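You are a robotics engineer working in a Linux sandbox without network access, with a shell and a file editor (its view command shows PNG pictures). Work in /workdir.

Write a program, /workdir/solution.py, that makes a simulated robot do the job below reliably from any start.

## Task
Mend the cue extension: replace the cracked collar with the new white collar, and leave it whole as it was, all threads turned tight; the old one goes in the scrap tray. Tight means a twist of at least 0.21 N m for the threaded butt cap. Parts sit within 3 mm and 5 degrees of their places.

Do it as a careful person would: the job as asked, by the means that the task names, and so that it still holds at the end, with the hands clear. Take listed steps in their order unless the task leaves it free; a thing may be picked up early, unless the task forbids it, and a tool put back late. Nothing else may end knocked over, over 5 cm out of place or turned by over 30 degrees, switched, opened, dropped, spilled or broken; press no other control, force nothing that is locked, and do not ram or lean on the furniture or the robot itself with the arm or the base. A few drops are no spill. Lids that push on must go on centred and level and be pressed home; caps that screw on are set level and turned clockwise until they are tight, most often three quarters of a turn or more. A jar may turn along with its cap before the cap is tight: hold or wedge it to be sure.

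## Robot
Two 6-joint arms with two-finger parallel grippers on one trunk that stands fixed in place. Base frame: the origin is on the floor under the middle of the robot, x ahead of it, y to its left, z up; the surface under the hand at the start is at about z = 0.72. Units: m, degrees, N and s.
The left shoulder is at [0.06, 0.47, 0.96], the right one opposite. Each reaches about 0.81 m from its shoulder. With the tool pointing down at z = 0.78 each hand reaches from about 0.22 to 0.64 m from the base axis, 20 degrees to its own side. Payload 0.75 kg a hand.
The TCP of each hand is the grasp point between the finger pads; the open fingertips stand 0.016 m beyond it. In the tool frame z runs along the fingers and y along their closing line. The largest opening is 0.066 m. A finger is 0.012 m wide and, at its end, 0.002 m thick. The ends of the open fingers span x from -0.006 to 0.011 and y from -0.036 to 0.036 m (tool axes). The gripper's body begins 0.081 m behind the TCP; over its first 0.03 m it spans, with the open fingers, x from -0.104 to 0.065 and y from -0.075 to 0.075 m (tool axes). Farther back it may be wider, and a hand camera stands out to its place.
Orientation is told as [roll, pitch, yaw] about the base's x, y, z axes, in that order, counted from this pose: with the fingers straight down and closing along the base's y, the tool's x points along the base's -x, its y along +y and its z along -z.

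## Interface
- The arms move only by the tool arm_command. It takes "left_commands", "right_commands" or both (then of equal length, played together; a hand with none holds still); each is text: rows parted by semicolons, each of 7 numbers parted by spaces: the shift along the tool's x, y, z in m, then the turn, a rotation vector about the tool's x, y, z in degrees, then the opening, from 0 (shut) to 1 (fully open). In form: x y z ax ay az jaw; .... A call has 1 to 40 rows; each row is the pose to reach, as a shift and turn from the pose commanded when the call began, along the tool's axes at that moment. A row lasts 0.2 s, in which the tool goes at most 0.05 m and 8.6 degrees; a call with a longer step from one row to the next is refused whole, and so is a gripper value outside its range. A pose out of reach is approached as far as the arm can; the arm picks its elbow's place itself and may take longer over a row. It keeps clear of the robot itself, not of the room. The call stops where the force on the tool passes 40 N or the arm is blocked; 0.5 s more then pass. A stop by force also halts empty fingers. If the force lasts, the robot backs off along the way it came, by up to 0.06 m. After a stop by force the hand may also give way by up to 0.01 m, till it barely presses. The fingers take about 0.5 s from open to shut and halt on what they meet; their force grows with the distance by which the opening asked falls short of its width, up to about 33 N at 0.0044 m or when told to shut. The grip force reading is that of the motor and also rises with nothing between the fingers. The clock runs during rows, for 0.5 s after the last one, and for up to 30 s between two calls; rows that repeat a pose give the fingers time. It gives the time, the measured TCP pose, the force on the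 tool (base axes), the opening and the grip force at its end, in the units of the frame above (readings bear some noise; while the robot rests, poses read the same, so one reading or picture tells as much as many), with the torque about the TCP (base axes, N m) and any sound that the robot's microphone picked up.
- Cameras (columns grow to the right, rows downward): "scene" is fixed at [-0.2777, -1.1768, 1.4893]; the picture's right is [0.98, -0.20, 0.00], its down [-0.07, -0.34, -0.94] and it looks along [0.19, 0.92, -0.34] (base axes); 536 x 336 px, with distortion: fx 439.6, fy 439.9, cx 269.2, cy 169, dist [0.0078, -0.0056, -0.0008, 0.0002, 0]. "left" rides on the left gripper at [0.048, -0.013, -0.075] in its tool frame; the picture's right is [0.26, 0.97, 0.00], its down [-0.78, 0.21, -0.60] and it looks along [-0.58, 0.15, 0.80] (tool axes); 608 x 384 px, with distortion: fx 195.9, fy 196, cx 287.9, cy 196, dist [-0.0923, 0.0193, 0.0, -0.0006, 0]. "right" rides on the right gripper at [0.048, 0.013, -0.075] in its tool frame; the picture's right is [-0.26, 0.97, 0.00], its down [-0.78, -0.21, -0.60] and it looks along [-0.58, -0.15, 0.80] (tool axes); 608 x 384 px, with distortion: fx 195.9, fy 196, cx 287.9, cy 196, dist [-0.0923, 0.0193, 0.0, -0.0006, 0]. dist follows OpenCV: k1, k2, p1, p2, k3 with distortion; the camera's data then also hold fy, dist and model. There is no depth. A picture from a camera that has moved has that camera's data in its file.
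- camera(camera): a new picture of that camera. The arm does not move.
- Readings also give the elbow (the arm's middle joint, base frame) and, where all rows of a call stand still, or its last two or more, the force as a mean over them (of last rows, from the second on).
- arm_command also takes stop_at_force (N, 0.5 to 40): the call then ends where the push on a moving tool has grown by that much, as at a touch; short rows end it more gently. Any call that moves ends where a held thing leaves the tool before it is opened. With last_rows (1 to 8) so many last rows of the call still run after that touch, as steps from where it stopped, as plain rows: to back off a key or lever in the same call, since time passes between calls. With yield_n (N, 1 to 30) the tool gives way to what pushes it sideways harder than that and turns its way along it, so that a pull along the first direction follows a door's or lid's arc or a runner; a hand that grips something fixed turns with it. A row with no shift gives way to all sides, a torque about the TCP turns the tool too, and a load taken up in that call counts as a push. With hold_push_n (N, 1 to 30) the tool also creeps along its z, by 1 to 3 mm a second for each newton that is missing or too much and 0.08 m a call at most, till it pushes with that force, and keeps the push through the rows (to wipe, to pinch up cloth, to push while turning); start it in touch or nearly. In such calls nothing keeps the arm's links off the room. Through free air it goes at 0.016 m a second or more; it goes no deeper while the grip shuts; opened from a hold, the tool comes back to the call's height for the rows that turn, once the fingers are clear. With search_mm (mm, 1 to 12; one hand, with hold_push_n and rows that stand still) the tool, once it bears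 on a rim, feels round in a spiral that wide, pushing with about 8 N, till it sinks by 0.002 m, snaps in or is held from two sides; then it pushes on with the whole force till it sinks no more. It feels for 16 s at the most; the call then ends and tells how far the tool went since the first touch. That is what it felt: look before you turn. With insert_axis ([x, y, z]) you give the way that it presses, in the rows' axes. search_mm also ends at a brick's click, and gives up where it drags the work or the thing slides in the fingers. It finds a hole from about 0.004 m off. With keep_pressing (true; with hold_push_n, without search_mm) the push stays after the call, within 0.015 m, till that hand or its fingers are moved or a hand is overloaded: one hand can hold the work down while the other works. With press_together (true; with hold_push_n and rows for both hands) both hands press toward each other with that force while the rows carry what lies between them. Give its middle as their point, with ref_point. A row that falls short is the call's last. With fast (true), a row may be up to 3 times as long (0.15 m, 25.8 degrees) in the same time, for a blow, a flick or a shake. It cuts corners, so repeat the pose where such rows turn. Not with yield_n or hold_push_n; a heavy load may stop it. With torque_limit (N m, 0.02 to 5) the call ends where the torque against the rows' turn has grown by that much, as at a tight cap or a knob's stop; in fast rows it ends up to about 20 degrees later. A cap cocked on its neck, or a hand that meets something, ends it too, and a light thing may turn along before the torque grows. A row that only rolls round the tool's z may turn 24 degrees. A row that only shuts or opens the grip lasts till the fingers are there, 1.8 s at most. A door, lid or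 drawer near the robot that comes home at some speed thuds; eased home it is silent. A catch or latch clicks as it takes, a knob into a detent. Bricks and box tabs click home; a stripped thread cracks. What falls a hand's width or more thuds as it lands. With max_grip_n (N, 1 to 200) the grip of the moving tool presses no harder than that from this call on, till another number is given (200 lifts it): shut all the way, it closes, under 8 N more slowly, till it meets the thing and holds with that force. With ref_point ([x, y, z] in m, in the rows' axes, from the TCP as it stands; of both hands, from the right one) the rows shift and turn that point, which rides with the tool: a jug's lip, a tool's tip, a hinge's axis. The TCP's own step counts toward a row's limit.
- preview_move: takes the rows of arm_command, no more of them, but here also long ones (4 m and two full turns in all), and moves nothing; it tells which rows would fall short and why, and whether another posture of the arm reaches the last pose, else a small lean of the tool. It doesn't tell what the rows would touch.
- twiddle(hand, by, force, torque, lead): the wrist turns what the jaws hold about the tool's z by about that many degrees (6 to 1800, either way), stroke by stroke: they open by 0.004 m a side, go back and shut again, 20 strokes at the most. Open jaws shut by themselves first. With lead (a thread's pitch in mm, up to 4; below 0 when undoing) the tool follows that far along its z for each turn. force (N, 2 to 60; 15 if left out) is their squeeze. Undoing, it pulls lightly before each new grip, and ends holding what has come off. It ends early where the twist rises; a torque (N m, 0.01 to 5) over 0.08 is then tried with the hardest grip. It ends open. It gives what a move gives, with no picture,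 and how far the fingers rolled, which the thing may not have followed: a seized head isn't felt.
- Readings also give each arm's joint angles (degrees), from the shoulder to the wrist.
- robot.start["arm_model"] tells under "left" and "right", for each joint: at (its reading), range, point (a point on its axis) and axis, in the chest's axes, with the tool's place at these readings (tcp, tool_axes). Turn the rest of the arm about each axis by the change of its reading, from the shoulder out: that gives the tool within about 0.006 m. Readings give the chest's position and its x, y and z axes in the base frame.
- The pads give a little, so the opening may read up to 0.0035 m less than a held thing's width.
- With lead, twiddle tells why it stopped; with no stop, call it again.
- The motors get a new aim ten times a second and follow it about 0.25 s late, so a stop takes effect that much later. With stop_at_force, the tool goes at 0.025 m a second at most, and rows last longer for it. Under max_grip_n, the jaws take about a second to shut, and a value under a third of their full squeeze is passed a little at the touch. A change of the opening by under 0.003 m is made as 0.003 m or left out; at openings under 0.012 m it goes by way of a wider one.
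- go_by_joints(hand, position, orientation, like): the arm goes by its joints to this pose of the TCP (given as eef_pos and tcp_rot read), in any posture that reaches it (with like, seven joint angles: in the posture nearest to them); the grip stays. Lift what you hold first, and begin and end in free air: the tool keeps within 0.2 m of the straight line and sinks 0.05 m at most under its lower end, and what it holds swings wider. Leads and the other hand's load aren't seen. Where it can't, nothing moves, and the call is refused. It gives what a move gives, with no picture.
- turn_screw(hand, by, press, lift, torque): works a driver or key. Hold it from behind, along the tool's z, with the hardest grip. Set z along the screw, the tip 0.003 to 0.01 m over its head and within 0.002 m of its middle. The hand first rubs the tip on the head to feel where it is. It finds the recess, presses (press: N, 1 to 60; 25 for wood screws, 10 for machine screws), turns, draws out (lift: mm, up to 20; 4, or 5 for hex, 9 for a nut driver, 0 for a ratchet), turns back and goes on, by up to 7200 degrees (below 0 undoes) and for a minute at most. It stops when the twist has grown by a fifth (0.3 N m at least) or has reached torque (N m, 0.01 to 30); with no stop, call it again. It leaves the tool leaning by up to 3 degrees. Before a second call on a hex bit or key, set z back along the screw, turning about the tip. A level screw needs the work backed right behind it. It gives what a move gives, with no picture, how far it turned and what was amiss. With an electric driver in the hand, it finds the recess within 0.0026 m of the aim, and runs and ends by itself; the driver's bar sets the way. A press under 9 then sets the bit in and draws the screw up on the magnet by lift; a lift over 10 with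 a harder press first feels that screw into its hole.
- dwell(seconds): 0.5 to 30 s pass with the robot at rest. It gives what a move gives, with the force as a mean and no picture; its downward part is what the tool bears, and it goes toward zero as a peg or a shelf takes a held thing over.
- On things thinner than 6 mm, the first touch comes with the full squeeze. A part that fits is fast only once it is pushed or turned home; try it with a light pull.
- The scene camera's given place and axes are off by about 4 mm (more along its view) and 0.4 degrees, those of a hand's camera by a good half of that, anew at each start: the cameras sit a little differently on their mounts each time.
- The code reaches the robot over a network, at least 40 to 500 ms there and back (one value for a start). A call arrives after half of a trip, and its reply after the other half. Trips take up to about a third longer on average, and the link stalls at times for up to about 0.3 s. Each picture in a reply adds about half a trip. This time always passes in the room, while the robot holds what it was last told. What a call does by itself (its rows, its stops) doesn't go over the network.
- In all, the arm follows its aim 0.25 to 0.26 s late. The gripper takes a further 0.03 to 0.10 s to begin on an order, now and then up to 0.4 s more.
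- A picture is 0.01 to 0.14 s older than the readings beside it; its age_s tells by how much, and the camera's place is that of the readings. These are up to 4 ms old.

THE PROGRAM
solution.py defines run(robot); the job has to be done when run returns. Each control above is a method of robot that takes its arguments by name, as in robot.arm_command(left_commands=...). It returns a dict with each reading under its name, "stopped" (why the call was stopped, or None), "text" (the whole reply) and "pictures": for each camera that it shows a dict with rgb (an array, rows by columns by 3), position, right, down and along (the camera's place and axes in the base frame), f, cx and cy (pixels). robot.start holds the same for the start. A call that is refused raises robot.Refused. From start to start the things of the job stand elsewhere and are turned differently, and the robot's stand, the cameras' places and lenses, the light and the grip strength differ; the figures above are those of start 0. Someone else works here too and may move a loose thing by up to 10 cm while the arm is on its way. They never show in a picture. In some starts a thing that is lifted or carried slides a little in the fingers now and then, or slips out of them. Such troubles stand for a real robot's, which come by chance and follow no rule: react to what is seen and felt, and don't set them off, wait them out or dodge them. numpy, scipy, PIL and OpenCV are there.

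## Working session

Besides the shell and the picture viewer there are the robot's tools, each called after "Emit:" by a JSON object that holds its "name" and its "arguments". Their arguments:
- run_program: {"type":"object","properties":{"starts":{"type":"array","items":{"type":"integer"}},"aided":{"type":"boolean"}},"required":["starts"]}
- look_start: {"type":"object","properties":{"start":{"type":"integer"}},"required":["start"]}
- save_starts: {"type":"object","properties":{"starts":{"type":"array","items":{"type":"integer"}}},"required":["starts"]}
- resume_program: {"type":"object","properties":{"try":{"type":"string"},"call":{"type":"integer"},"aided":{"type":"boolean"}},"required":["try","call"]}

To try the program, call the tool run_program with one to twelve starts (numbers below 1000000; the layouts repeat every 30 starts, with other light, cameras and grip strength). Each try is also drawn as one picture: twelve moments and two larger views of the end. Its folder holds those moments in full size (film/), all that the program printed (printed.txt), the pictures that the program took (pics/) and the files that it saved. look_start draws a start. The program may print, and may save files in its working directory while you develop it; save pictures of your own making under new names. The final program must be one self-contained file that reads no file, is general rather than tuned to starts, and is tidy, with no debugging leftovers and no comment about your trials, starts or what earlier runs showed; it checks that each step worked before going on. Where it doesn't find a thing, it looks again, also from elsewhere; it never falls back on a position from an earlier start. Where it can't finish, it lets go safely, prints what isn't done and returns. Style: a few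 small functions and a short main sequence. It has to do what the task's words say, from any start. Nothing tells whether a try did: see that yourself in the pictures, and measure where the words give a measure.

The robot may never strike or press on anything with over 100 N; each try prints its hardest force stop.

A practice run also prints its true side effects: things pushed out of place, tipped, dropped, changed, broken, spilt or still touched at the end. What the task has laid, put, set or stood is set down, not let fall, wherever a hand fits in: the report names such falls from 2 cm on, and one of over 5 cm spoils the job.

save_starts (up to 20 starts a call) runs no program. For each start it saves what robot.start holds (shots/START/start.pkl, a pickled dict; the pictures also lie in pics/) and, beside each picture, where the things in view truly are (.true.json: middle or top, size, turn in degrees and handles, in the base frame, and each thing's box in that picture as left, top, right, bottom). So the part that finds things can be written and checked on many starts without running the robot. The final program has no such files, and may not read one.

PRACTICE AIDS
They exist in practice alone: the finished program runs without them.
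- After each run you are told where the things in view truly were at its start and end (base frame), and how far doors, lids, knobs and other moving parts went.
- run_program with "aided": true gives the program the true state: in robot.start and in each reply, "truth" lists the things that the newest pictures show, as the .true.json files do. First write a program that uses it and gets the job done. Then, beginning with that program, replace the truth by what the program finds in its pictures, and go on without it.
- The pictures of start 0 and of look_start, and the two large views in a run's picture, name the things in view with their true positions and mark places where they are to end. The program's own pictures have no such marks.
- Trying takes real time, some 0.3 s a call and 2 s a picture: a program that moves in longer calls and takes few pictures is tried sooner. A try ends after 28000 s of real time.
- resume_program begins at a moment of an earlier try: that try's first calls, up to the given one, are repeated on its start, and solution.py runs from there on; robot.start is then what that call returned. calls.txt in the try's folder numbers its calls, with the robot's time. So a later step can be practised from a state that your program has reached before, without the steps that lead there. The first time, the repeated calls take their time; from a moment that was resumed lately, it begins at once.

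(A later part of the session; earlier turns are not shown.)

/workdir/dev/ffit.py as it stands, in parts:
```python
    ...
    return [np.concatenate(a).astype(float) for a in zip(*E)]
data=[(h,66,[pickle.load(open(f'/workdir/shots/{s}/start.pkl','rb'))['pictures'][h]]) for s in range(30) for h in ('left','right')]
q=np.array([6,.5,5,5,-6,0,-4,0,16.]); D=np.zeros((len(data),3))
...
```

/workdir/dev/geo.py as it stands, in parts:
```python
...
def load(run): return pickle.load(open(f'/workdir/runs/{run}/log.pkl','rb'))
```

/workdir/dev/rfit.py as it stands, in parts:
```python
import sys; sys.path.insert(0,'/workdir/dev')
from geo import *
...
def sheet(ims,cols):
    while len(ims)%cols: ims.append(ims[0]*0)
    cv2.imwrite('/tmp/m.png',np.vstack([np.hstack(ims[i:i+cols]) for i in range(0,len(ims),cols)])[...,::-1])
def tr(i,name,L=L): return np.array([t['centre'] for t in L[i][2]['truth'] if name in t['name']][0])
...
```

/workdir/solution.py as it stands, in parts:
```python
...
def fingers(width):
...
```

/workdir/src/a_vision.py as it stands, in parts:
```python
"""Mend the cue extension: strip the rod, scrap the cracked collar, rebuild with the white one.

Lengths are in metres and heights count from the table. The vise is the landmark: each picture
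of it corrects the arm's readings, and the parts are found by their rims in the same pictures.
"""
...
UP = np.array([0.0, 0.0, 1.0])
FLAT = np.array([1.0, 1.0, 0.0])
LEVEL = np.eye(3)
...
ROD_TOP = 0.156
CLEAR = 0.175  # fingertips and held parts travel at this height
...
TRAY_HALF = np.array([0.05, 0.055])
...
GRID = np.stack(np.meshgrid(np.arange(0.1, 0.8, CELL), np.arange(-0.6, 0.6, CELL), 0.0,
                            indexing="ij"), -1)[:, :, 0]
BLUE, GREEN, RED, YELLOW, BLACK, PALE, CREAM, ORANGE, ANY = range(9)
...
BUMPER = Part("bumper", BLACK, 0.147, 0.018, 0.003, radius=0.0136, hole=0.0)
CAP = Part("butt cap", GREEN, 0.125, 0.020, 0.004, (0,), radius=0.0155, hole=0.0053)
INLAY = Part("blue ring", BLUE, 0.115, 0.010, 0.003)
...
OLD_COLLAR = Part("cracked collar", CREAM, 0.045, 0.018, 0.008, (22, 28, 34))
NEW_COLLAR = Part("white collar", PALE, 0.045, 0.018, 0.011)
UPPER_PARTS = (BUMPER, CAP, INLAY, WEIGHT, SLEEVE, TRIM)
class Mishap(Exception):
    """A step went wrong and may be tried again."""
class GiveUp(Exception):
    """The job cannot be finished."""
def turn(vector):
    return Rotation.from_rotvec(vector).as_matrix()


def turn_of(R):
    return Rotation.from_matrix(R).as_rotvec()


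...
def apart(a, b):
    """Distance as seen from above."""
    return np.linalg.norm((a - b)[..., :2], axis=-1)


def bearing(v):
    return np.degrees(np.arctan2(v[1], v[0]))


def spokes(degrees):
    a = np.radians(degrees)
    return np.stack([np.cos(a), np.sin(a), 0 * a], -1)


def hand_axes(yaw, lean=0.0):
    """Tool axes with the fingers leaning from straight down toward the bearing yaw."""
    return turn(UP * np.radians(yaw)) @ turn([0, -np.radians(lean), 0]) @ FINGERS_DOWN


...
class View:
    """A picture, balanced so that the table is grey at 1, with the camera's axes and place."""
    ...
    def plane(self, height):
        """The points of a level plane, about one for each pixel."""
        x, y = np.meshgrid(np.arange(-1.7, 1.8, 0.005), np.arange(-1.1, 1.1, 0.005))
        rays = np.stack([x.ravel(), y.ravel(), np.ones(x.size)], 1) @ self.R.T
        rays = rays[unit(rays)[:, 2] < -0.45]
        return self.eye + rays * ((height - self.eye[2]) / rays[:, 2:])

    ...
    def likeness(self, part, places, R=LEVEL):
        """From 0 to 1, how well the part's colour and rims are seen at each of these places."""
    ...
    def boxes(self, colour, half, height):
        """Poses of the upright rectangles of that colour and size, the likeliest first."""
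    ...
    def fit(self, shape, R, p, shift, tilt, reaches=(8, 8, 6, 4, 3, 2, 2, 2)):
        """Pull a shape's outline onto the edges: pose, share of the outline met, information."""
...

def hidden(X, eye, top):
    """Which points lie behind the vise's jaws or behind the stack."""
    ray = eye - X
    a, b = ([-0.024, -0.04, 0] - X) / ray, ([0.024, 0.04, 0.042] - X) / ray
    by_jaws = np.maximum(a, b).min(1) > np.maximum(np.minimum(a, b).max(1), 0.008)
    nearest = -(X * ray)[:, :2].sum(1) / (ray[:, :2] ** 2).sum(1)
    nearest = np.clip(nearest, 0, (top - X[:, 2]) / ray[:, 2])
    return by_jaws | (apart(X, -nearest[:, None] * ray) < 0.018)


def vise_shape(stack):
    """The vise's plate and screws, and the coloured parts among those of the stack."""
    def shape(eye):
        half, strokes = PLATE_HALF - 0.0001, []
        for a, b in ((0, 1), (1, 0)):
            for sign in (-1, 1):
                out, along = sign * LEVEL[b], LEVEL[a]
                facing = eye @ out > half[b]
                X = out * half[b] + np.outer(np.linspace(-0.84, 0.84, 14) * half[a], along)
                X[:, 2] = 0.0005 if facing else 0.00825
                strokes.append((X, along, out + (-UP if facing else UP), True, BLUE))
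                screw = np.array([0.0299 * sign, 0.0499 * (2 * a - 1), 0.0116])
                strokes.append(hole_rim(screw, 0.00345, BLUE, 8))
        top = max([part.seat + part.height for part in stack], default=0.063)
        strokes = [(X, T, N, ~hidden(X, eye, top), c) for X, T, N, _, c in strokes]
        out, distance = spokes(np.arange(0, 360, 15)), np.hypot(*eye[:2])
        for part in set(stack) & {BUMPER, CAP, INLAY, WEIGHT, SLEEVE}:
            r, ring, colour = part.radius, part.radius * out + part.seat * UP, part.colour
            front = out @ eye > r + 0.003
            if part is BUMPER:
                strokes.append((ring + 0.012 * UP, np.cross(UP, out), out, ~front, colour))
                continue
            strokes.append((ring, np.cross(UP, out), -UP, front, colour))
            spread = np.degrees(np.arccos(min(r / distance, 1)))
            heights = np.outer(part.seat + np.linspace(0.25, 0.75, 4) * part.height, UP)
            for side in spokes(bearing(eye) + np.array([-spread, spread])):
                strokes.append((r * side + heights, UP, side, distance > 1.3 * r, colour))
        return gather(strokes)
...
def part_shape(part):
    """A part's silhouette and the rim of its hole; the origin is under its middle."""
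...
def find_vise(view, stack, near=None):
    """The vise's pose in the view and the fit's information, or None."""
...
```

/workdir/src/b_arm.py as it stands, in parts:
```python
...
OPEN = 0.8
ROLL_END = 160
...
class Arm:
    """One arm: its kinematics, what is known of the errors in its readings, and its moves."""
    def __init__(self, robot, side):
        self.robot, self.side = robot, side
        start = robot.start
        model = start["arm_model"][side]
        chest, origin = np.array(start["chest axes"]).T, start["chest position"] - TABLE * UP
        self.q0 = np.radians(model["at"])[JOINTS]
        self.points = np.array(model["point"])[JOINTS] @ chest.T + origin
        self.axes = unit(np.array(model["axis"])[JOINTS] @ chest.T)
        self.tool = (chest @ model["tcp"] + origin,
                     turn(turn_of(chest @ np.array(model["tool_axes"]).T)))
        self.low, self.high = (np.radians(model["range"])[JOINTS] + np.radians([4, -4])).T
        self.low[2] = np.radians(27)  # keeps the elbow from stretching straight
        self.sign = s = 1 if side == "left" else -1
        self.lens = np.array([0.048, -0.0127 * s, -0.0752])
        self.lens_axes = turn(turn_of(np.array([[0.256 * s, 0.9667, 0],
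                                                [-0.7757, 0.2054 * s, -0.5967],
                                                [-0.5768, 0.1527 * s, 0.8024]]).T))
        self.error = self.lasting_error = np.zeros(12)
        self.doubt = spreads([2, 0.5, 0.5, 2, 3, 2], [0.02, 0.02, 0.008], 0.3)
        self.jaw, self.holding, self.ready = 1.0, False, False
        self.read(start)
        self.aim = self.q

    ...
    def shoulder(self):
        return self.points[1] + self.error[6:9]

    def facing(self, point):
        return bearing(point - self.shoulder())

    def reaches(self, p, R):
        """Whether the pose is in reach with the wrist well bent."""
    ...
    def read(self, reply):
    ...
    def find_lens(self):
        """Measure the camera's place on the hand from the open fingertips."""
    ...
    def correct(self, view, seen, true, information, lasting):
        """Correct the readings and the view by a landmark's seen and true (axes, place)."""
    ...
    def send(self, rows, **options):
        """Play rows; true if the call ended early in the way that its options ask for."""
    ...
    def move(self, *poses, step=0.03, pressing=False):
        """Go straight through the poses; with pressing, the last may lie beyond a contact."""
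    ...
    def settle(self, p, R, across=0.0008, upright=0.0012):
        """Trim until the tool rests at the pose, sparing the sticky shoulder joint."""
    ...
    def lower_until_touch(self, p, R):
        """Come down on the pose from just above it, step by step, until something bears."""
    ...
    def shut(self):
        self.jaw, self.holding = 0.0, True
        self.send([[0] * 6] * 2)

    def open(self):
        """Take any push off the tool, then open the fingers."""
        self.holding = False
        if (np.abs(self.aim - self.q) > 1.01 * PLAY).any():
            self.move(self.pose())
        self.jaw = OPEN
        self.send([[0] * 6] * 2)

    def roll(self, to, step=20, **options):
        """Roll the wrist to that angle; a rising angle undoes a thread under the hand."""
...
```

```bash
cd /workdir/src; python3 - <<'E'
s=open('a_vision.py').read()
s=s.replace("def hidden(X, eye, top):","def hidden(X, eye):").replace("(top - X[:, 2]) / ray[:, 2])","(ROD_TOP - X[:, 2]) / ray[:, 2])")
s=s.replace("        top = max([part.seat + part.height for part in stack], default=0.063)\n","").replace("~hidden(X, eye, top)","~hidden(X, eye)")
open('a_vision.py','w').write(s)
E
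cat > c_job.py <<'E'
# ---------------------------------------------------------------- the job

PAD = np.array([0.0038, 0, 0.016])  # middle of the fingertips, in the tool's axes
ROLL_AXIS = np.array([0, 0, 0.016])
HAND_BOXES = np.array([[[-5, -34, 6], [11, 34, 16]],
                       [[-9, -38, -4], [13, 38, 6]],
                       [[-16, -52, -24], [20, 52, -4]],
                       [[-22, -69, -81], [28, 69, -24]],
                       [[25, -35, -110], [68, 35, -60]],
                       [[-32, -75, -300], [35, 75, -81]],
                       [[-108, -30, -200], [0, 30, -100]]]) / 1000
LOOKOUTS = np.array([[x, y, 0] for x in (0.42, 0.28, 0.53) for y in (0.1, -0.1, 0.28, -0.28)])
TIGHT = 0.33  # N m


def lattice(*axes):
    return np.stack(np.meshgrid(*axes), -1).reshape(-1, 3)


def span(half, step):
    return np.linspace(-half, half, 2 * round(half / step) + 1)


def clearance(p, R, points):
    """Least distance of the points from the open hand."""
    local = ((points - p) @ R)[:, None]
    outside = np.maximum(HAND_BOXES[:, 0] - local, local - HAND_BOXES[:, 1])
    return (np.linalg.norm(np.maximum(outside, 0), axis=2) + np.minimum(outside.max(2), 0)).min()


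class Job:
    def __init__(self, robot):
        self.arms = [Arm(robot, side) for side in ("left", "right")]
        self.arm = self.main = self.vise = self.tray = self.held = None
        self.stack = {OLD_COLLAR, *UPPER_PARTS}  # the parts that haven't been touched yet
        self.places, self.fast = {}, set()
        self.lean, self.offset = 0.0, PAD  # how the part lies in the hand

    # ------------------------------------------------------------ getting about

    def rod(self, height):
        return self.vise[1] + height * UP

    def on_rod(self, place):
        return apart(place, self.rod(0)) < 0.005 and place[2] > 0.03

    def in_tray(self, place):
        return (np.abs((place - self.tray[1]) @ self.tray[0])[:2] < TRAY_HALF - 0.01).all()

    def held_place(self):
        p, R = self.arm.pose()
        return p + R @ self.offset

    def carrying(self, place, R=None):
        """The tool pose that has the held part level at this place."""
        R = hand_axes(self.arm.facing(place), self.lean) if R is None else R
        return place - R @ self.offset, R

    def above(self, p, R):
        lowest = (R @ (self.offset if self.held else PAD))[2]
        return np.r_[p[:2], max(p[2], CLEAR - lowest)], R

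    def rise(self, step=0.03):
        p, R = self.arm.pose()
        if self.above(p, R)[0][2] > p[2] + 0.008:
            self.arm.move(self.above(p, R), step=step)
        if abs(np.degrees(self.arm.q[5])) > 110:
            self.arm.roll(0)

    def travel(self, p, R):
        self.rise()
        over = self.above(p, R)
        self.arm.move(over)
        if over[0][2] > p[2] + 0.002:
            self.arm.move((p, R), step=0.02)

    def rest(self):
        if self.arm:
            p = np.array([0.26, 0.33 * self.arm.sign, 0.33])
            self.travel(p, hand_axes(self.arm.facing(p)))
        self.arm = None

    def use(self, arm):
        if arm is not self.arm:
            self.rest()
            self.arm = arm
        if self.vise and not arm.ready:
            self.calibrate()

    def nearest_arm(self, point):
        return min(self.arms, key=lambda arm: apart(arm.shoulder(), point))

    def hover(self, point, height=0.195):
        """Go where the camera sees the point clear of the fingers."""
        yaw = self.arm.facing(point)
        for lean in [self.lean] if self.held else [10, 20, 30]:
            back = height * (np.tan(np.radians(lean)) - 0.18) * spokes(np.array(yaw))
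            p, R = point * FLAT + height * UP - back, hand_axes(yaw, lean)
            if self.arm.reaches(p, R):
                break
        self.travel(*self.above(p, R))

    # ------------------------------------------------------------ looking

    def look(self, at_vise=False):
        """Take a picture and correct the arm's readings by the vise, if that is in it."""
        view = self.arm.look()
        R, p, share, information = view.fit(vise_shape(self.stack), *self.vise, 0.01, 2)
        if share < 0.4 and at_vise:
            found = find_vise(view, self.stack, self.rod(0))
            if not found:
                raise Mishap("the vise is not in view")
            R, p, information = found
            R = R if R[:, 0] @ self.vise[0][:, 0] > 0 else R * [-1, -1, 1]
        if share >= 0.4 or at_vise:
            lasting = INLAY in self.stack or not self.arm.ready
            self.arm.correct(view, (R, p), self.vise, information, lasting)
        return view

    def set_vise(self, view):
        found = find_vise(view, self.stack)
        if found:
            R, p, _ = found
            away = R[:, 0] * np.sign(R[:, 0] @ p)
            self.vise = turn(UP * np.radians(bearing(away))), p * FLAT
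        return found

    def calibrate(self):
        """Measure where the camera sits and how the readings err, from round the vise."""
        arm, lens_found = self.arm, False
        toward = arm.facing(self.rod(0))
        distance = min(apart(arm.shoulder(), self.rod(0)) - 0.04, 0.5)
        for index, aside in enumerate((0, 8, -8)):
            point = arm.shoulder() * FLAT + distance * spokes(np.array(toward + aside))
            self.hover(point, 0.25 - 0.02 * index)
            lens_found = lens_found or arm.find_lens()
            if arm is self.main and index == 0:
                self.set_vise(arm.look())
            self.look(at_vise=True)
        arm.ready = True

    def survey(self):
        """Find the vise, choose the arm that works at it, and find the tray and the new collar."""
        for arm in self.arms:
            self.use(arm)
        for point in LOOKOUTS:
            self.use(self.nearest_arm(point))
            self.hover(point, 0.3)
            if self.set_vise(self.arm.look()):
                break
        else:
            raise GiveUp("the vise was not found")
        self.main = self.nearest_arm(self.rod(0))
        self.use(self.main)
        self.places = {part: self.rod(part.seat) for part in self.stack}
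        self.find(NEW_COLLAR)
        self.find_tray()
        return True

    def views(self, near):
        """Pictures from over a place, then from ever farther round it."""
        for index, point in enumerate([near, *LOOKOUTS[np.argsort(apart(LOOKOUTS, near))]]):
            yield self.look_at(point, 0.27 if index else 0.195)

    def look_at(self, point, height=0.195):
        if not self.held:
            able = [arm for arm in (self.arm, self.main) if arm and arm.ready
                    and apart(arm.shoulder(), point) < 0.72]
            self.use(self.main if self.on_rod(point) else (able + [self.nearest_arm(point)])[0])
        self.hover(point, height)
        return self.look(at_vise=self.on_rod(point))

    def find_tray(self):
        for view in self.views(self.tray[1] if self.tray else self.rod(0)):
            found = view.boxes(ORANGE, TRAY_HALF, 0.014)
            if found:
                self.tray = found[0]
                return
        raise GiveUp("the scrap tray was not found")

    def spot(self, view, part):
        """Where the part stands in this view, on the rod or on the table, or None."""
        table = view.plane(part.height) - part.height * UP
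        local = (table - self.vise[1]) @ self.vise[0]
        table = table[(local[:, 0] < 0.2) & (apart(table, self.rod(0)) > 0.028)]
        for other, place in self.places.items():
            if other is not part and other.colour in (part.colour, YELLOW, CREAM):
                table = table[apart(table, place) > 0.015]
        heights = np.arange(part.seat - 0.003, ROD_TOP + 0.002, 0.001)
        places = np.vstack([table, self.rod(0) + lattice(*[span(0.0014, 0.0007)] * 2, heights)])
        score = view.likeness(part, places)
        best = np.argmax(score - 0.5 * apart(places, self.places.get(part, self.rod(0))))
        _, place, share, _ = view.fit(part_shape(part), LEVEL, places[best], 0.002, 0.01, (3, 2, 2))
        return place if score[best] > 0.55 and share > 0.5 else None

    def find(self, part):
        """Look for the part where it should be, then elsewhere; a find is checked from above."""
        expected = self.places.get(part, self.rod(0))
        for index, view in enumerate(self.views(expected)):
            place = self.spot(view, part)
            if place is not None and (index or apart(place, expected) > 0.03):
                second = self.spot(self.look_at(place), part)
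                place = second if second is not None and apart(second, place) < 0.025 else None
            if place is not None:
                self.places[part] = place
                return place
        raise GiveUp("the %s was not found" % part.name)

    def measure(self, part):
        """The part's place, from close by."""
        place = self.places[part]
        view = self.look(at_vise=self.on_rod(place))
        places = place + lattice(span(0.006, 0.0005), span(0.006, 0.0005), span(0.006, 0.003))
        if self.on_rod(place):
            places = self.rod(place[2]) + lattice(*[span(0.0015, 0.0005)] * 2, span(0.006, 0.0005))
        score = view.likeness(part, places)
        _, place, share, _ = view.fit(part_shape(part), LEVEL, places[score.argmax()],
                                      0.002, 0.01, (3, 2, 2, 2))
        if score.max() < 0.4 or share < 0.45:
            raise Mishap("the %s is not where it was" % part.name)
        self.places[part] = place
        return place

    def check_hold(self, view):
        """Measure how the part lies in the fingers, as it may have slid or tipped."""
        part, (p, R) = self.held, self.arm.pose()
        middle = part.bite + 0.003
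        best = 0
        for tip in (0, -8, 8, -16, 16, -24, 24):
            axes = R @ hand_axes(0, self.lean + tip).T
            grip = self.offset + middle * (hand_axes(0, self.lean) - hand_axes(0, self.lean + tip))[2]
            places = p + (grip + lattice(span(0.007, 0.0005), 0, span(0.007, 0.0005))) @ R.T
            score = view.likeness(part, places, axes) - np.linalg.norm(places - p - R @ grip, axis=1) * 15
            if score.max() > best + (0.08 if tip else 0):
                best, found = score.max(), (axes, places[score.argmax()], tip)
        if best < 0.3:
            raise Mishap("the %s lies askew in the fingers" % part.name)
        axes, place, _, _ = view.fit(part_shape(part), *found[:2], 0.001,
                                     3 if found[2] else 0.01, (3, 2, 2, 2))
        up = R.T @ axes[:, 2]
        self.offset, self.lean = R.T @ (place - p), np.degrees(np.arctan2(-up[0], -up[2]))

    # ------------------------------------------------------------ planning

    def obstacles(self, but):
        """Points on the vise, the rod, the tray's rim and the other parts."""
        vise = [lattice(span(0.04, 0.008), span(0.06, 0.008), 0.01),
                lattice(span(0.022, 0.007), span(0.038, 0.008), [0.025, 0.04]),
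                lattice(span(0.024, 0.008), [-0.05, -0.06, -0.07], 0.032),
                lattice([-0.004, 0.004], [-0.004, 0.004], np.linspace(0.04, ROD_TOP, 16))]
        rim = lattice(span(TRAY_HALF[0], 0.005), span(TRAY_HALF[1], 0.005), 0.025)
        rim = rim[(np.abs(rim[:, :2]) > TRAY_HALF - 0.006).any(1)]
        parts = [place + part.radius * spokes(np.arange(0, 360, 30)) + part.height * UP
                 for part, place in self.places.items() if part is not but]
        return np.vstack([np.vstack(vise) @ self.vise[0].T + self.vise[1],
                          rim @ self.tray[0].T + self.tray[1], *parts])

    def approach(self, arm, lean, part, place):
        """Tool axes with which the hand gets at the part at this place, or None."""
        tips, yaw = place + part.bite * UP, arm.facing(place)
        if self.on_rod(place):
            R = hand_axes(yaw, lean)
            suits = arm is self.main and lean in part.leans
            return R if suits and arm.reaches(tips - R @ PAD, R) else None
        points, best, best_score = self.obstacles(part), None, -np.inf
        for aside in sorted(range(-105, 106, 15), key=abs):
            R = hand_axes(yaw + aside, lean)
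            p = tips - R @ PAD
            if arm.reaches(p, R) and arm.reaches(p + 0.04 * UP, R):
                room = clearance(p, R, points)
                score = min(room, 0.01) - abs(aside) * 4e-5
                if room > 0.001 and score > best_score:
                    best, best_score = R, score
                if room > 0.01:
                    break
        return best

    def tray_place(self, arm, lean):
        """A place in the tray and tool axes with which this arm lays the collar there, or None."""
        for back in (0, 0.008, 0.016):
            place = self.tray[1] + 0.004 * UP - back * spokes(np.array(arm.facing(self.tray[1])))
            R = self.approach(arm, lean, OLD_COLLAR, place)
            if R is not None:
                return place, R
        return None

    def finishers(self, part):
        """The arms and leans that can bring the part to its last place."""
        if part is not OLD_COLLAR:
            return [(self.main, lean) for lean in part.leans]
        return [(arm, lean) for lean in (10, *part.leans) for arm in self.arms
                if self.tray_place(arm, lean)]

    # ------------------------------------------------------------ handling

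    def take(self, part):
        """Lift the part from where it stands; true if it can go to its last place as it is held."""
        place, finishers = self.places[part], self.finishers(part)
        for arm, lean in finishers + [(arm, lean) for lean in (10, 0, 22, 34) for arm in self.arms]:
            R = self.approach(arm, lean, part, place)
            if R is not None:
                break
        else:
            raise GiveUp("no hand can get at the %s" % part.name)
        if arm is not self.arm:
            self.use(arm)
            self.hover(place)
            self.find(part)
        if part is CAP and self.on_rod(place):
            self.unscrew()
        else:
            self.grasp(part, R)
        self.lean = lean
        if self.on_rod(place):
            self.rise(step=0.008)
        else:
            p, R = arm.pose()
            arm.move((p + 0.03 * UP, R), step=0.01)
        self.check_hold(self.look())
        return (arm, lean) in finishers

    def grasp(self, part, R, pad=PAD):
        """Come down round the part, measuring it on the way, and shut the fingers."""
        arm = self.arm

        def pose(lift=0.0):
            place = self.places[part]
            if part in self.stack:
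                place = self.rod(part.seat - 0.0005)
            return place + (part.bite + lift) * UP - R @ pad, R

        if arm.jaw != OPEN:
            arm.open()
        if np.linalg.norm(arm.pose()[0] - pose()[0]) > 0.015:
            self.travel(*pose(part.height - part.bite + 0.012))
            self.measure(part)
            arm.move(pose(), step=0.01)
        self.measure(part)
        arm.settle(*pose())
        self.stack.discard(part)
        self.fast.discard(part)
        p, axes = arm.pose()
        self.offset = axes.T @ (pose()[0] + R @ pad - part.bite * UP - p) * [1, 0, 1]
        arm.shut()
        self.held = part
        if arm.width > 2 * part.radius + 0.004:
            self.release()
            raise Mishap("the fingers shut on more than the %s" % part.name)

    def release(self):
        self.places[self.held] = self.held_place()
        self.held = None
        self.arm.open()

    def set_down(self, place, R):
        self.travel(*self.carrying(place + 0.025 * UP, R))
        self.arm.lower_until_touch(*self.carrying(place, R))
        self.release()

    def park(self):
        """Set the held part on bare table, where it can be taken again for its last place."""
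        part, arm, finishers = self.held, self.arm, self.finishers(self.held)
        spots = GRID[::3, ::3].reshape(-1, 3)
        keep = (apart(spots, self.rod(0)) > 0.125) & (apart(spots, self.tray[1]) > 0.11)
        keep &= ((spots - self.rod(0)) @ self.vise[0][:, 0] < 0.06) & (spots[:, 0] > 0.24)
        for other, place in self.places.items():
            keep &= (other is part) | (apart(spots, place) > 0.065)
        order = np.argsort(apart(spots, self.rod(0)) + 0.5 * apart(spots, self.main.shoulder()))

        def first(allowed):
            for spot in spots[order][allowed[order]]:
                if (arm.reaches(*self.carrying(spot))
                        and any(self.approach(*way, part, spot) is not None for way in finishers)
                        and (R := self.approach(arm, self.lean, part, spot)) is not None):
                    return spot, R
            return None

        while wanted := first(keep):
            view = self.look_at(wanted[0])
            self.check_hold(view)
            if bare := first(keep & (view.room()[::3, ::3].ravel() > 0.038)):
                return self.set_down(*bare)
            keep &= apart(spots, wanted[0]) > 0.04
        raise GiveUp("there is no room for the %s" % part.name)

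    def lay_in_tray(self):
        self.find_tray()
        self.check_hold(self.look())
        target = self.tray_place(self.arm, self.lean)
        if target:
            self.set_down(*target)
        else:
            self.park()

    def slide_on(self):
        """Bring the held part over the rod's end and down to where it rests."""
        part, arm = self.held, self.arm
        self.travel(*self.carrying(self.rod(CLEAR)))
        self.places[part] = self.rod(part.seat)
        for gap in (0.008, 0.003):
            self.check_hold(self.look(at_vise=True))
            arm.settle(*self.carrying(self.rod(ROD_TOP + gap)), across=0.0005, upright=0.002)
        arm.move(self.carrying(self.rod(ROD_TOP - 0.008)), step=0.003, pressing=True)
        if self.held_place()[2] > ROD_TOP - 0.003:
            arm.send([[0] * 6] * 3, hold_push_n=8, search_mm=5, insert_axis=list(-arm.pose()[1][2]))
        if self.held_place()[2] > ROD_TOP - 0.002:
            raise Mishap("the %s missed the rod" % part.name)
        if part is BUMPER:
            return self.press_home()
        # the palm, 0.097 behind the fingertips, must stay over the rod's end
        lowest = ROD_TOP - 0.094 / np.cos(np.radians(self.lean)) - part.bite
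        rest = max(part.seat + (0.004 if part is CAP else -0.001), lowest)
        arm.move(self.carrying(self.rod(rest)), step=0.008, pressing=True)
        self.release()

    def press_home(self):
        for depth in (0.004, 0.008, 0.012):
            self.arm.move(self.carrying(self.rod(BUMPER.seat - depth)), step=0.002, pressing=True)
        self.release()
        if self.measure(BUMPER)[2] < BUMPER.seat + 0.0015:
            self.fast.add(BUMPER)

    def grasp_cap(self, wrist):
        """Take the cap on the wrist's axis, with the wrist rolled to that angle."""
        arm = self.arm
        if self.held:
            self.release()
        else:
            self.travel(self.rod(CAP.seat + 0.024), hand_axes(arm.facing(self.rod(0))))
        if arm.jaw != OPEN:
            arm.open()
        arm.roll(wrist)
        self.lean = 0
        self.grasp(CAP, hand_axes(bearing(-arm.pose()[1][:, 0])), ROLL_AXIS)

    def unscrew(self):
        """Undo the cap stroke by stroke until it follows a light pull."""
        for _ in range(10):
            self.grasp_cap(-ROLL_END)
            self.arm.roll(ROLL_END)
            p, R = self.arm.pose()
            self.arm.move((p + 0.009 * UP, R), step=0.004, pressing=True)
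            if self.arm.pose()[0][2] > p[2] + 0.003:
                return
        raise GiveUp("the butt cap does not come off")

    def screw_down(self):
        """Run the cap down its thread, then tighten it in small steps."""
        arm = self.arm
        for _ in range(9):
            self.grasp_cap(ROLL_END)
            p, R = arm.pose()
            arm.move((p - 0.002 * UP, R), pressing=True)
            if arm.roll(-ROLL_END, step=8, torque_limit=0.1):
                while arm.twist < TIGHT and np.degrees(arm.q[5]) > -ROLL_END:
                    arm.roll(np.degrees(arm.q[5]) - 2)
                if arm.twist >= TIGHT:
                    self.release()
                    self.fast.add(CAP)
                    return
        raise Mishap("the butt cap does not get tight")

    def recover(self):
        """Empty the hand after a mishap: leave a part on the rod, or else set it down."""
        if self.held and self.arm.holding:
            place = self.held_place()
            if apart(place, self.rod(0)) < 0.01 and place[2] < ROD_TOP - 0.002:
                self.release()
            else:
                self.park()
        elif self.held:
            self.release()
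        elif self.arm and self.arm.jaw < OPEN:
            self.arm.open()

    # ------------------------------------------------------------ steps
    # Each looks first, and returns true only when it sees that its work is done.

    def take_off(self, part):
        if not self.on_rod(self.find(part)):
            return True
        self.take(part)
        self.park()
        return False

    def scrap(self, part):
        place = self.find(part)
        self.find_tray()
        if self.in_tray(place):
            return True
        if self.take(part):
            self.lay_in_tray()
        else:
            self.park()
        return False

    def put_on(self, part):
        place = self.find(part)
        if self.on_rod(place):
            if place[2] < part.seat + 0.006 and (part in self.fast or part not in (CAP, BUMPER)):
                return True
            if part is CAP and place[2] < part.seat + 0.012:
                self.screw_down()
                return False
        if self.take(part):
            self.slide_on()
        else:
            self.park()
        return False

    def persist(self, step, *arguments):
        for _ in range(10):
            try:
                self.recover()
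                if step(*arguments):
                    return
            except Mishap as mishap:
                print("Trying again:", mishap)
        raise GiveUp("it failed again and again")

    def finish(self):
        """Let go of anything still held and take the hands away."""
        for action in (self.recover, self.rest):
            try:
                action()
            except (Mishap, GiveUp) as trouble:
                print("While clearing the hands:", trouble)


def run(robot):
    job = Job(robot)
    steps = [("find the things", job.survey)]
    steps += [("take off the " + part.name, job.take_off, part) for part in UPPER_PARTS]
    steps += [("scrap the cracked collar", job.scrap, OLD_COLLAR)]
    steps += [("put on the " + part.name, job.put_on, part)
              for part in (NEW_COLLAR, *reversed(UPPER_PARTS))]
    try:
        while steps:
            job.persist(*steps[0][1:])
            steps.pop(0)
        print("The cue extension is mended.")
    except (GiveUp, robot.Refused) as reason:
        print("Stopped: %s. Not done: %s." % (reason, "; ".join(step[0] for step in steps)))
    job.finish()
E
cat > z_dev.py <<'E'


# ======== dev wrapper ========
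import pickle, os, time
np.set_printoptions(precision=2,suppress=True,linewidth=200)
LOG=[]; REPLAY=None
class Logged:
    def __init__(s,robot):
        s.r=robot; s.Refused=robot.Refused; s.old=[]
        if REPLAY:
            s.old=pickle.load(open('/workdir/runs/%s/log.pkl'%REPLAY[0],'rb'))[:REPLAY[1]+1]
        s.start=s.old[0][2] if s.old else robot.start; LOG.append(('start',{},s.start))
    def __getattr__(s,name):
        def call(**k):
            if len(LOG)<len(s.old):
                assert s.old[len(LOG)][0]==name,('replay differs',len(LOG)); out=s.old[len(LOG)][2]
            else: out=getattr(s.r,name)(**k)
            LOG.append((name,k,out))
            if out.get('stopped') or 'search_mm' in k: print('  #%d STOP'%(len(LOG)-1),out.get('stopped'),out['text'][out['text'].find('chest axes')+70:][:400].replace('\n',' | ') if 'search_mm' in k else '')
            return out
        return call
def _truth(part):
    key={'butt cap':'cap','blue ring':'blue','brass weight':'brass','red sleeve':'sleeve','silver ring':'silver'}.get(part.name,part.name)
    r=[t for t in (LOG[-1][2].get('truth') or []) if key in t['name']]
    return ' TRUE %s t%s'%(np.array(r[0]['centre'])*1e3-[0,0,720+part.height*500],r[0]['tilt']) if r else ''
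def _hook(cls,name,before=None,after=None):
    f=getattr(cls,name)
    def g(s,*a,**k):
        m=before(s,*a,**k) if before else None
        r=f(s,*a,**k)
        if after: after(s,r,m,*a,**k)
        return r
    setattr(cls,name,g)
def P(*a): print('#%d'%(len(LOG)-1),*a)
def _est(s,v):
    p,R=s.pose(); LOG[-1][2]['est']=dict(p=p,R=R,lens=s.lens,lens_R=s.lens_axes,width=s.width)
_hook(Arm,'look',after=lambda s,r,m:_est(s,r))
_hook(Arm,'correct',before=lambda s,*a:s.pose(),after=lambda s,r,m,v,*a:(_est(s,v),LOG[-1][2].update(jump=((s.pose()[0]-m[0])*1e3,np.degrees(turn_of(s.pose()[1]@m[1].T)))),np.linalg.norm(s.pose()[0]-m[0])>.002 and P('  jump',*LOG[-1][2]['jump'])))
_hook(Arm,'find_lens',after=lambda s,r,m:P('lens',s.side,r,s.lens*1e3))
_hook(Arm,'settle',before=lambda s,*a,**k:len(LOG),after=lambda s,r,m,p,R,**k:P('  settle x%d'%(len(LOG)-m),(s.pose()[0]-p)*1e3))
_hook(Arm,'move',after=lambda s,r,m,*a,**k:(k.get('pressing') or np.linalg.norm(s.pose()[0]-a[-1][0])>.008) and P('  press' if k.get('pressing') else '  FAR','z %.1f'%(s.pose()[0][2]*1e3),(s.pose()[0]-a[-1][0])*1e3,'F',s.push))
_hook(Arm,'shut',after=lambda s,r,m:P('  shut',s.width))
_hook(Arm,'roll',after=lambda s,r,m,to,**k:s.holding and P('  roll %.0f q6 %.1f T %.2f'%(to,np.degrees(s.q[5]),s.twist),r))
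for _n in ('take_off','scrap','put_on'): _hook(Job,_n,before=lambda s,part,_n=_n:P(_n.upper(),part.name))
for _n in ('park','lay_in_tray','slide_on','screw_down','unscrew','calibrate'): _hook(Job,_n,before=lambda s,_n=_n:P(_n,s.arm.side,'lean %.1f'%s.lean))
_hook(Job,'set_vise',after=lambda s,r,m,v:P('vise',r and (s.vise[1]*1e3,bearing(s.vise[0][:,0]))))
_hook(Job,'find_tray',after=lambda s,r,m:P(' tray',s.tray[1]*1e3,bearing(s.tray[0][:,0]).round()))
_S=[0,0]
_hook(View,'likeness',after=lambda s,r,m,*a:_S.__setitem__(0,r.max()))
_hook(View,'fit',after=lambda s,r,m,*a:_S.__setitem__(1,r[2]))
_hook(Job,'spot',after=lambda s,r,m,v,part:P(' spot',None if r is None else r*1e3,'%.2f %.2f'%tuple(_S),_truth(part)))
_hook(Job,'measure',after=lambda s,r,m,part:P(' measure',r*1e3,'%.2f %.2f'%tuple(_S),_truth(part)))
_hook(Job,'check_hold',after=lambda s,r,m,v:P(' hold',s.offset*1e3,'lean %.1f'%s.lean,'%.2f'%_S[1],'at',s.held_place()*1e3,_truth(s.held)))
_hook(Job,'grasp',after=lambda s,r,m,part,R,*a:P(' grasped',s.offset*1e3,'q',np.degrees(s.arm.q).round()))
_run=run
def run(robot):
    L=Logged(robot)
    try: _run(L)
    finally: pickle.dump(LOG,open('log.pkl','wb'))
E
cat > /workdir/mk.sh <<'E'
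#!/bin/bash
cd /workdir; cat src/a_vision.py src/b_arm.py src/c_job.py > lib.py
if [ "$1" = final ]; then cp lib.py solution.py; else cat lib.py src/z_dev.py > solution.py; fi
if [ -n "$2" ]; then echo "REPLAY=('$1',$2)" >> solution.py; fi
python3 -m py_compile solution.py
E
chmod +x /workdir/mk.sh; /workdir/mk.sh
cd /workdir; cat > dev/t4.py <<'E'
import sys; sys.path[:0]=['/workdir','/workdir/dev']
from lib import *
import pickle,json,glob,time
np.set_printoptions(precision=1,suppress=True,linewidth=200)
ims=[]
for s in range(30):
    st=pickle.load(open(f'shots/{s}/start.pkl','rb')); out=[]
    for c in ('left','right'):
        p=st['pictures'][c]; v=View(p,np.array([p['right'],p['down'],p['along']]).T,np.array(p['position'])-.72*UP)
        t=time.time(); f=find_vise(v,{OLD_COLLAR,*UPPER_PARTS}); b=v.boxes(ORANGE,TRAY_HALF,.014)
        out.append('%s vise %s tray %s'%(c[0],f and ('%s %.0f'%(f[1]*1e3,bearing(f[0][:,0]))),[x[1][:2]*1e3 for x in b]))
        if s in (0,5,12,29) and c=='left': ims.append(np.hstack([cv2.resize(p['rgb'][::-1,::-1],(475,300)),cv2.resize(np.dstack([np.clip(v.room()/.05*255,0,255).astype('u1')[::-1,::-1]]*3),(514,300))]))
    print(s,' | '.join(out).replace('array',''))
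cv2.imwrite('/tmp/m.png',np.vstack(ims)[...,::-1])
E
python3 dev/t4.py
```

```text
0 l vise None tray [([ 444., -204.])] | r vise [385.4 -30.8  -6. ] 3 tray [([ 432., -188.]), ([ 472., -192.])]
1 l vise [422.  -54.9   9.3] 4 tray [([332.,  96.]), ([324.,  56.]), ([340., 136.])] | r vise None tray [([344., 100.]), ([352., 140.])]
2 l vise [425.1  77.1   0.6] -2 tray [([460., -80.]), ([456., -40.])] | r vise [423.2  50.6  -9.1] -1 tray [([ 460., -112.]), ([ 500., -120.])]
3 l vise None tray [([496.,  -8.])] | r vise None tray [([480.,   4.])]
4 l vise None tray [([460., -84.]), ([420., -80.])] | r vise None tray [([468., -92.])]
5 l vise [409.9  48.    5.4] 0 tray [([ 452., -120.])] | r vise None tray [([ 468., -104.]), ([ 508., -104.])]
6 l vise [403.7  26.9  12.5] -3 tray [([ 448., -172.]), ([ 448., -132.]), ([444., -92.])] | r vise [408.5  64.8   0.8] 3 tray [([460., -92.])]
7 l vise [459.2 175.8  -8.3] -0 tray [([496.,  28.]), ([496.,  68.])] | r vise None tray []
8 l vise [406.6  71.6  -7.3] -0 tray [([444., -84.]), ([444., -44.]), ([ 444., -124.])] | r vise None tray [([ 480., -120.])]
9 l vise [468.7 116.    5.2] 1 tray [] | r vise None tray []
10 l vise None tray [] | r vise None tray []
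11 l vise [458.3 106.2   5. ] 0 tray [] | r vise None tray [([532., -76.])]
12 l vise None tray [([520., -84.])] | r vise None tray [([496., -48.])]
13 l vise None tray [([516., -52.]), ([476., -52.])] | r vise None tray [([500., -40.])]
14 l vise [466.2  63.4   2. ] -0 tray [] | r vise None tray []
15 l vise None tray [([ 440., -220.])] | r vise [395.7 -39.1  -0.8] -4 tray [([ 420., -204.])]
16 l vise None tray [([ 468., -104.])] | r vise [404.4  47.6  -4.9] -3 tray []
17 l vise [475.3 126.3  -2.5] -0 tray [] | r vise None tray []
18 l vise [405.   45.4   2.9] 1 tray [([ 448., -120.]), ([ 448., -160.])] | r vise [435.6  41.   -6.3] -1 tray [([ 476., -120.]), ([ 516., -128.])]
19 l vise [397.   43.2   6.9] 3 tray [([ 448., -128.])] | r vise None tray []
20 l vise [405.5 -33.1   0. ] -1 tray [([ 444., -192.]), ([ 444., -232.]), ([ 440., -152.])] | r vise [420.1 -27.3   6.9] 2 tray []
21 l vise None tray [([516., -84.])] | r vise None tray []
22 l vise [420.2  63.6   0.1] 1 tray [([ 464., -100.]), ([464., -60.]), ([ 464., -140.])] | r vise [399.2  63.2  -1.4] 1 tray []
23 l vise [515.7 137.   -2.4] -1 tray [] | r vise None tray [([564., -44.])]
24 l vise [421.8  73.6   2.3] -2 tray [([452., -84.])] | r vise None tray []
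25 l vise [414.1  58.3   2.7] -4 tray [([ 444., -108.])] | r vise [419.   45.   -4.5] -1 tray [([ 460., -116.])]
26 l vise [411.   68.6  -3.5] 1 tray [([452., -88.]), ([448., -48.]), ([ 452., -128.])] | r vise [429.5  59.5  -1.3] 2 tray [([ 476., -100.]), ([624., -44.])]
27 l vise None tray [([484., -32.])] | r vise None tray [([484., -16.])]
28 l vise [412.2  61.3   0.6] -1 tray [([ 448., -100.])] | r vise None tray [([428., -88.])]
29 l vise None tray [([ 408., -112.]), ([796.,  36.]), ([720., 100.])] | r vise None tray [([392., -92.]), ([ 360., -116.]), ([416., -60.]), ([368., -60.])]
```

View /tmp/m.png

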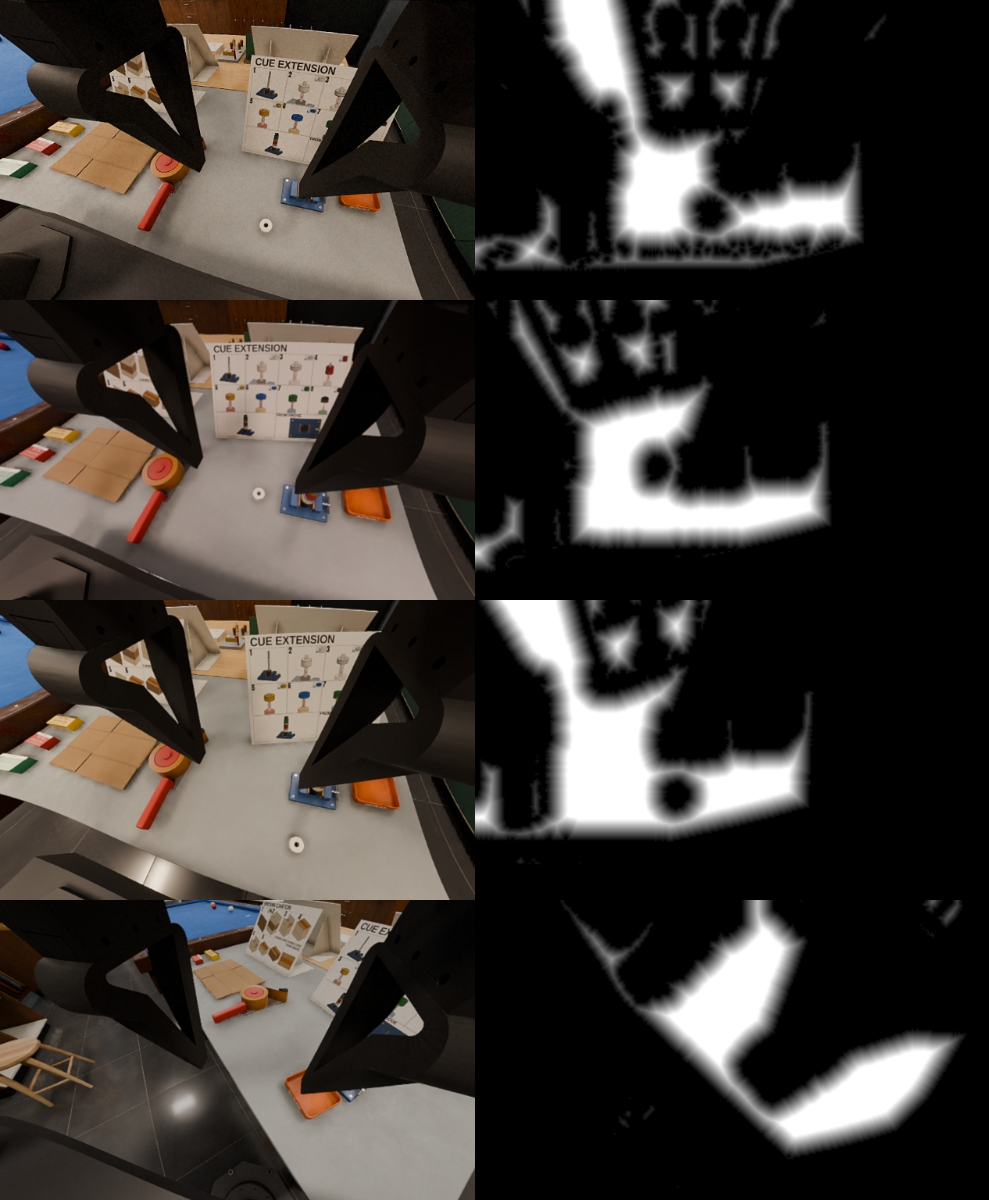

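Emit:
{"name": "run_program", "arguments": {"starts": [86], "aided": true}}

```text
start 86: the program ran to its end; ended at 1052 s after 611 calls; force stops 1, the hardest at 42 N; side effects: none; picture: runs/009_start86/film.png
truly, at the start (base frame, m): white collar middle [0.372, 0.143, 0.729], turned 125.0 degrees; silver trim ring middle [0.415, 0.06, 0.788], turned -90.0 degrees; red wooden sleeve middle [0.415, 0.06, 0.807], turned -90.0 degrees; brass balance weight middle [0.415, 0.06, 0.828], turned -90.0 degrees; blue inlay ring middle [0.415, 0.06, 0.84], turned -90.0 degrees; threaded butt cap middle [0.415, 0.06, 0.855], turned -90.0 degrees; cracked collar middle [0.415, 0.06, 0.774], turned -90.0 degrees; scrap tray top [0.455, -0.1, 0.724], turned -90.0 degrees; orange scrap tray middle [0.455, -0.1, 0.732], turned -90.0 degrees
truly, at the end (base frame, m): white collar middle [0.415, 0.06, 0.774], turned 107.0 degrees; silver trim ring middle [0.415, 0.06, 0.788], turned -85.0 degrees; red wooden sleeve middle [0.415, 0.06, 0.807], turned -85.0 degrees; brass balance weight middle [0.415, 0.06, 0.828], turned -157.0 degrees; blue inlay ring middle [0.415, 0.06, 0.84], turned -118.0 degrees; threaded butt cap middle [0.415, 0.06, 0.855], turned -111.0 degrees; push-on bumper middle [0.415, 0.06, 0.878], turned -87.0 degrees; cracked collar middle [0.462, -0.098, 0.733], turned -133.0 degrees; scrap tray top [0.455, -0.1, 0.724], turned -90.0 degrees; red tape gun middle [0.364, 0.465, 0.749], turned 0.0 degrees; orange scrap tray middle [0.455, -0.1, 0.732], turned -90.0 degrees
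truly, parts that move: brown carton right top flap turns from 90 (shut) to 0 (open) degrees: -0 at the start, -0 to -0 on the way, -0 at the end
7 -0.   20.24] q [ 49.  45.  58.   0.  79. 159.]
#554   press z 145.1 [-0.01  0.12  1.93] F 4.1
#555   roll -160 q6 -159.6 T 0.11 False
#559  measure [409.47  69.72 123.5 ] 0.94 0.84  TRUE [415.  60. 125.] t0
#561   settle x2 [ 0.11  0.33 -0.76]
#562   shut 0.0301
#562  grasped [ 0.23  0.   19.24] q [ 49.  45.  58.   0.  79. 160.]
#563   press z 142.6 [ 0.14 -0.05  1.91] F 8.7
  #564 STOP stopped in row 26 (left hand): the torque grew by the amount asked; the commanded pose is now the measured one 
#564   roll -160 q6 -35.7 T -0.25 True
#565   roll -38 q6 -35.6 T 0.07 False
#566   roll -38 q6 -35.7 T 0.38 False
#567 PUT_ON butt cap
#570  spot [410.25  70.91 122.87] 0.95 0.73  TRUE [415.  60. 125.] t0
#570 PUT_ON bumper
#572  spot [290.79 120.86   0.67] 1.00 1.00  TRUE [297. 111.   0.] t0
#575   jump [-7.33  9.1   8.42] [0.05 0.28 0.59]
#575  measure [288.81 126.04  -3.89] 0.85 0.57  TRUE [297. 111.   0.] t0
  #576 STOP stopped in row 6 (left hand): the force on the tool passed its limit at 42 N (the readings are from after the stop); the commanded pose is now the measured one 
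Trying again: stopped in row 6 (left hand): the force on the tool passed its limit at 42 N (the readings are from after the stop); the commanded pose is now the measured one
#576 PUT_ON bumper
#579   jump [ 5.59 -6.03 -5.41] [-0.02 -0.38 -0.67]
#579  spot [290.77 121.43   1.1 ] 1.00 1.00  TRUE [297. 111.   0.] t0
#582   jump [ 1.29 -1.67 -0.92] [ 0.07 -0.14 -0.02]
#582  measure [291.79 121.25  -0.69] 1.00 1.00  TRUE [297. 111.   0.] t0
#584  measure [292.84 120.67  -1.36] 1.00 1.00  TRUE [297. 111.   0.] t0
#584   settle x0 [-0.4  -0.1   0.56]
#585   shut 0.0239
#585  grasped [ 4.31  0.   19.53] q [ 56.  34. 109.   1.  29.  -1.]
#587  hold [ 1.7   0.38 24.25] lean 10.0 0.60 at [295.16 118.89  23.83]  TRUE [297. 112.  30.] t0
#587 slide_on left lean 10.0
#590  hold [ 1.94  0.4  24.11] lean 10.0 0.57 at [409.99  71.61 171.23]  TRUE [413.  62. 176.] t1
#592   settle x2 [-0.07 -0.01 -0.71]
#593  hold [ 3.85 -0.13 19.75] lean 10.0 0.88 at [407.9   72.33 167.29]  TRUE [413.  61. 168.] t0
#600   settle x7 [ 0.08 -0.39  1.82]
#601   press z 169.1 [0.14 0.42 0.95] F 4.2
#602   press z 167.8 [0.21 0.24 4.66] F 6.5
#603   press z 167.7 [0.34 0.11 8.58] F 12.8
#604   press z 167.6 [ 0.31  0.13 12.44] F 16.0
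#607  measure [409.41  71.87 148.06] 1.00 0.95  TRUE [415.  60. 149.] t0
#607 PUT_ON bumper
#610  spot [409.55  71.9  148.48] 1.00 0.93  TRUE [415.  60. 149.] t0
The cue extension is mended.
```

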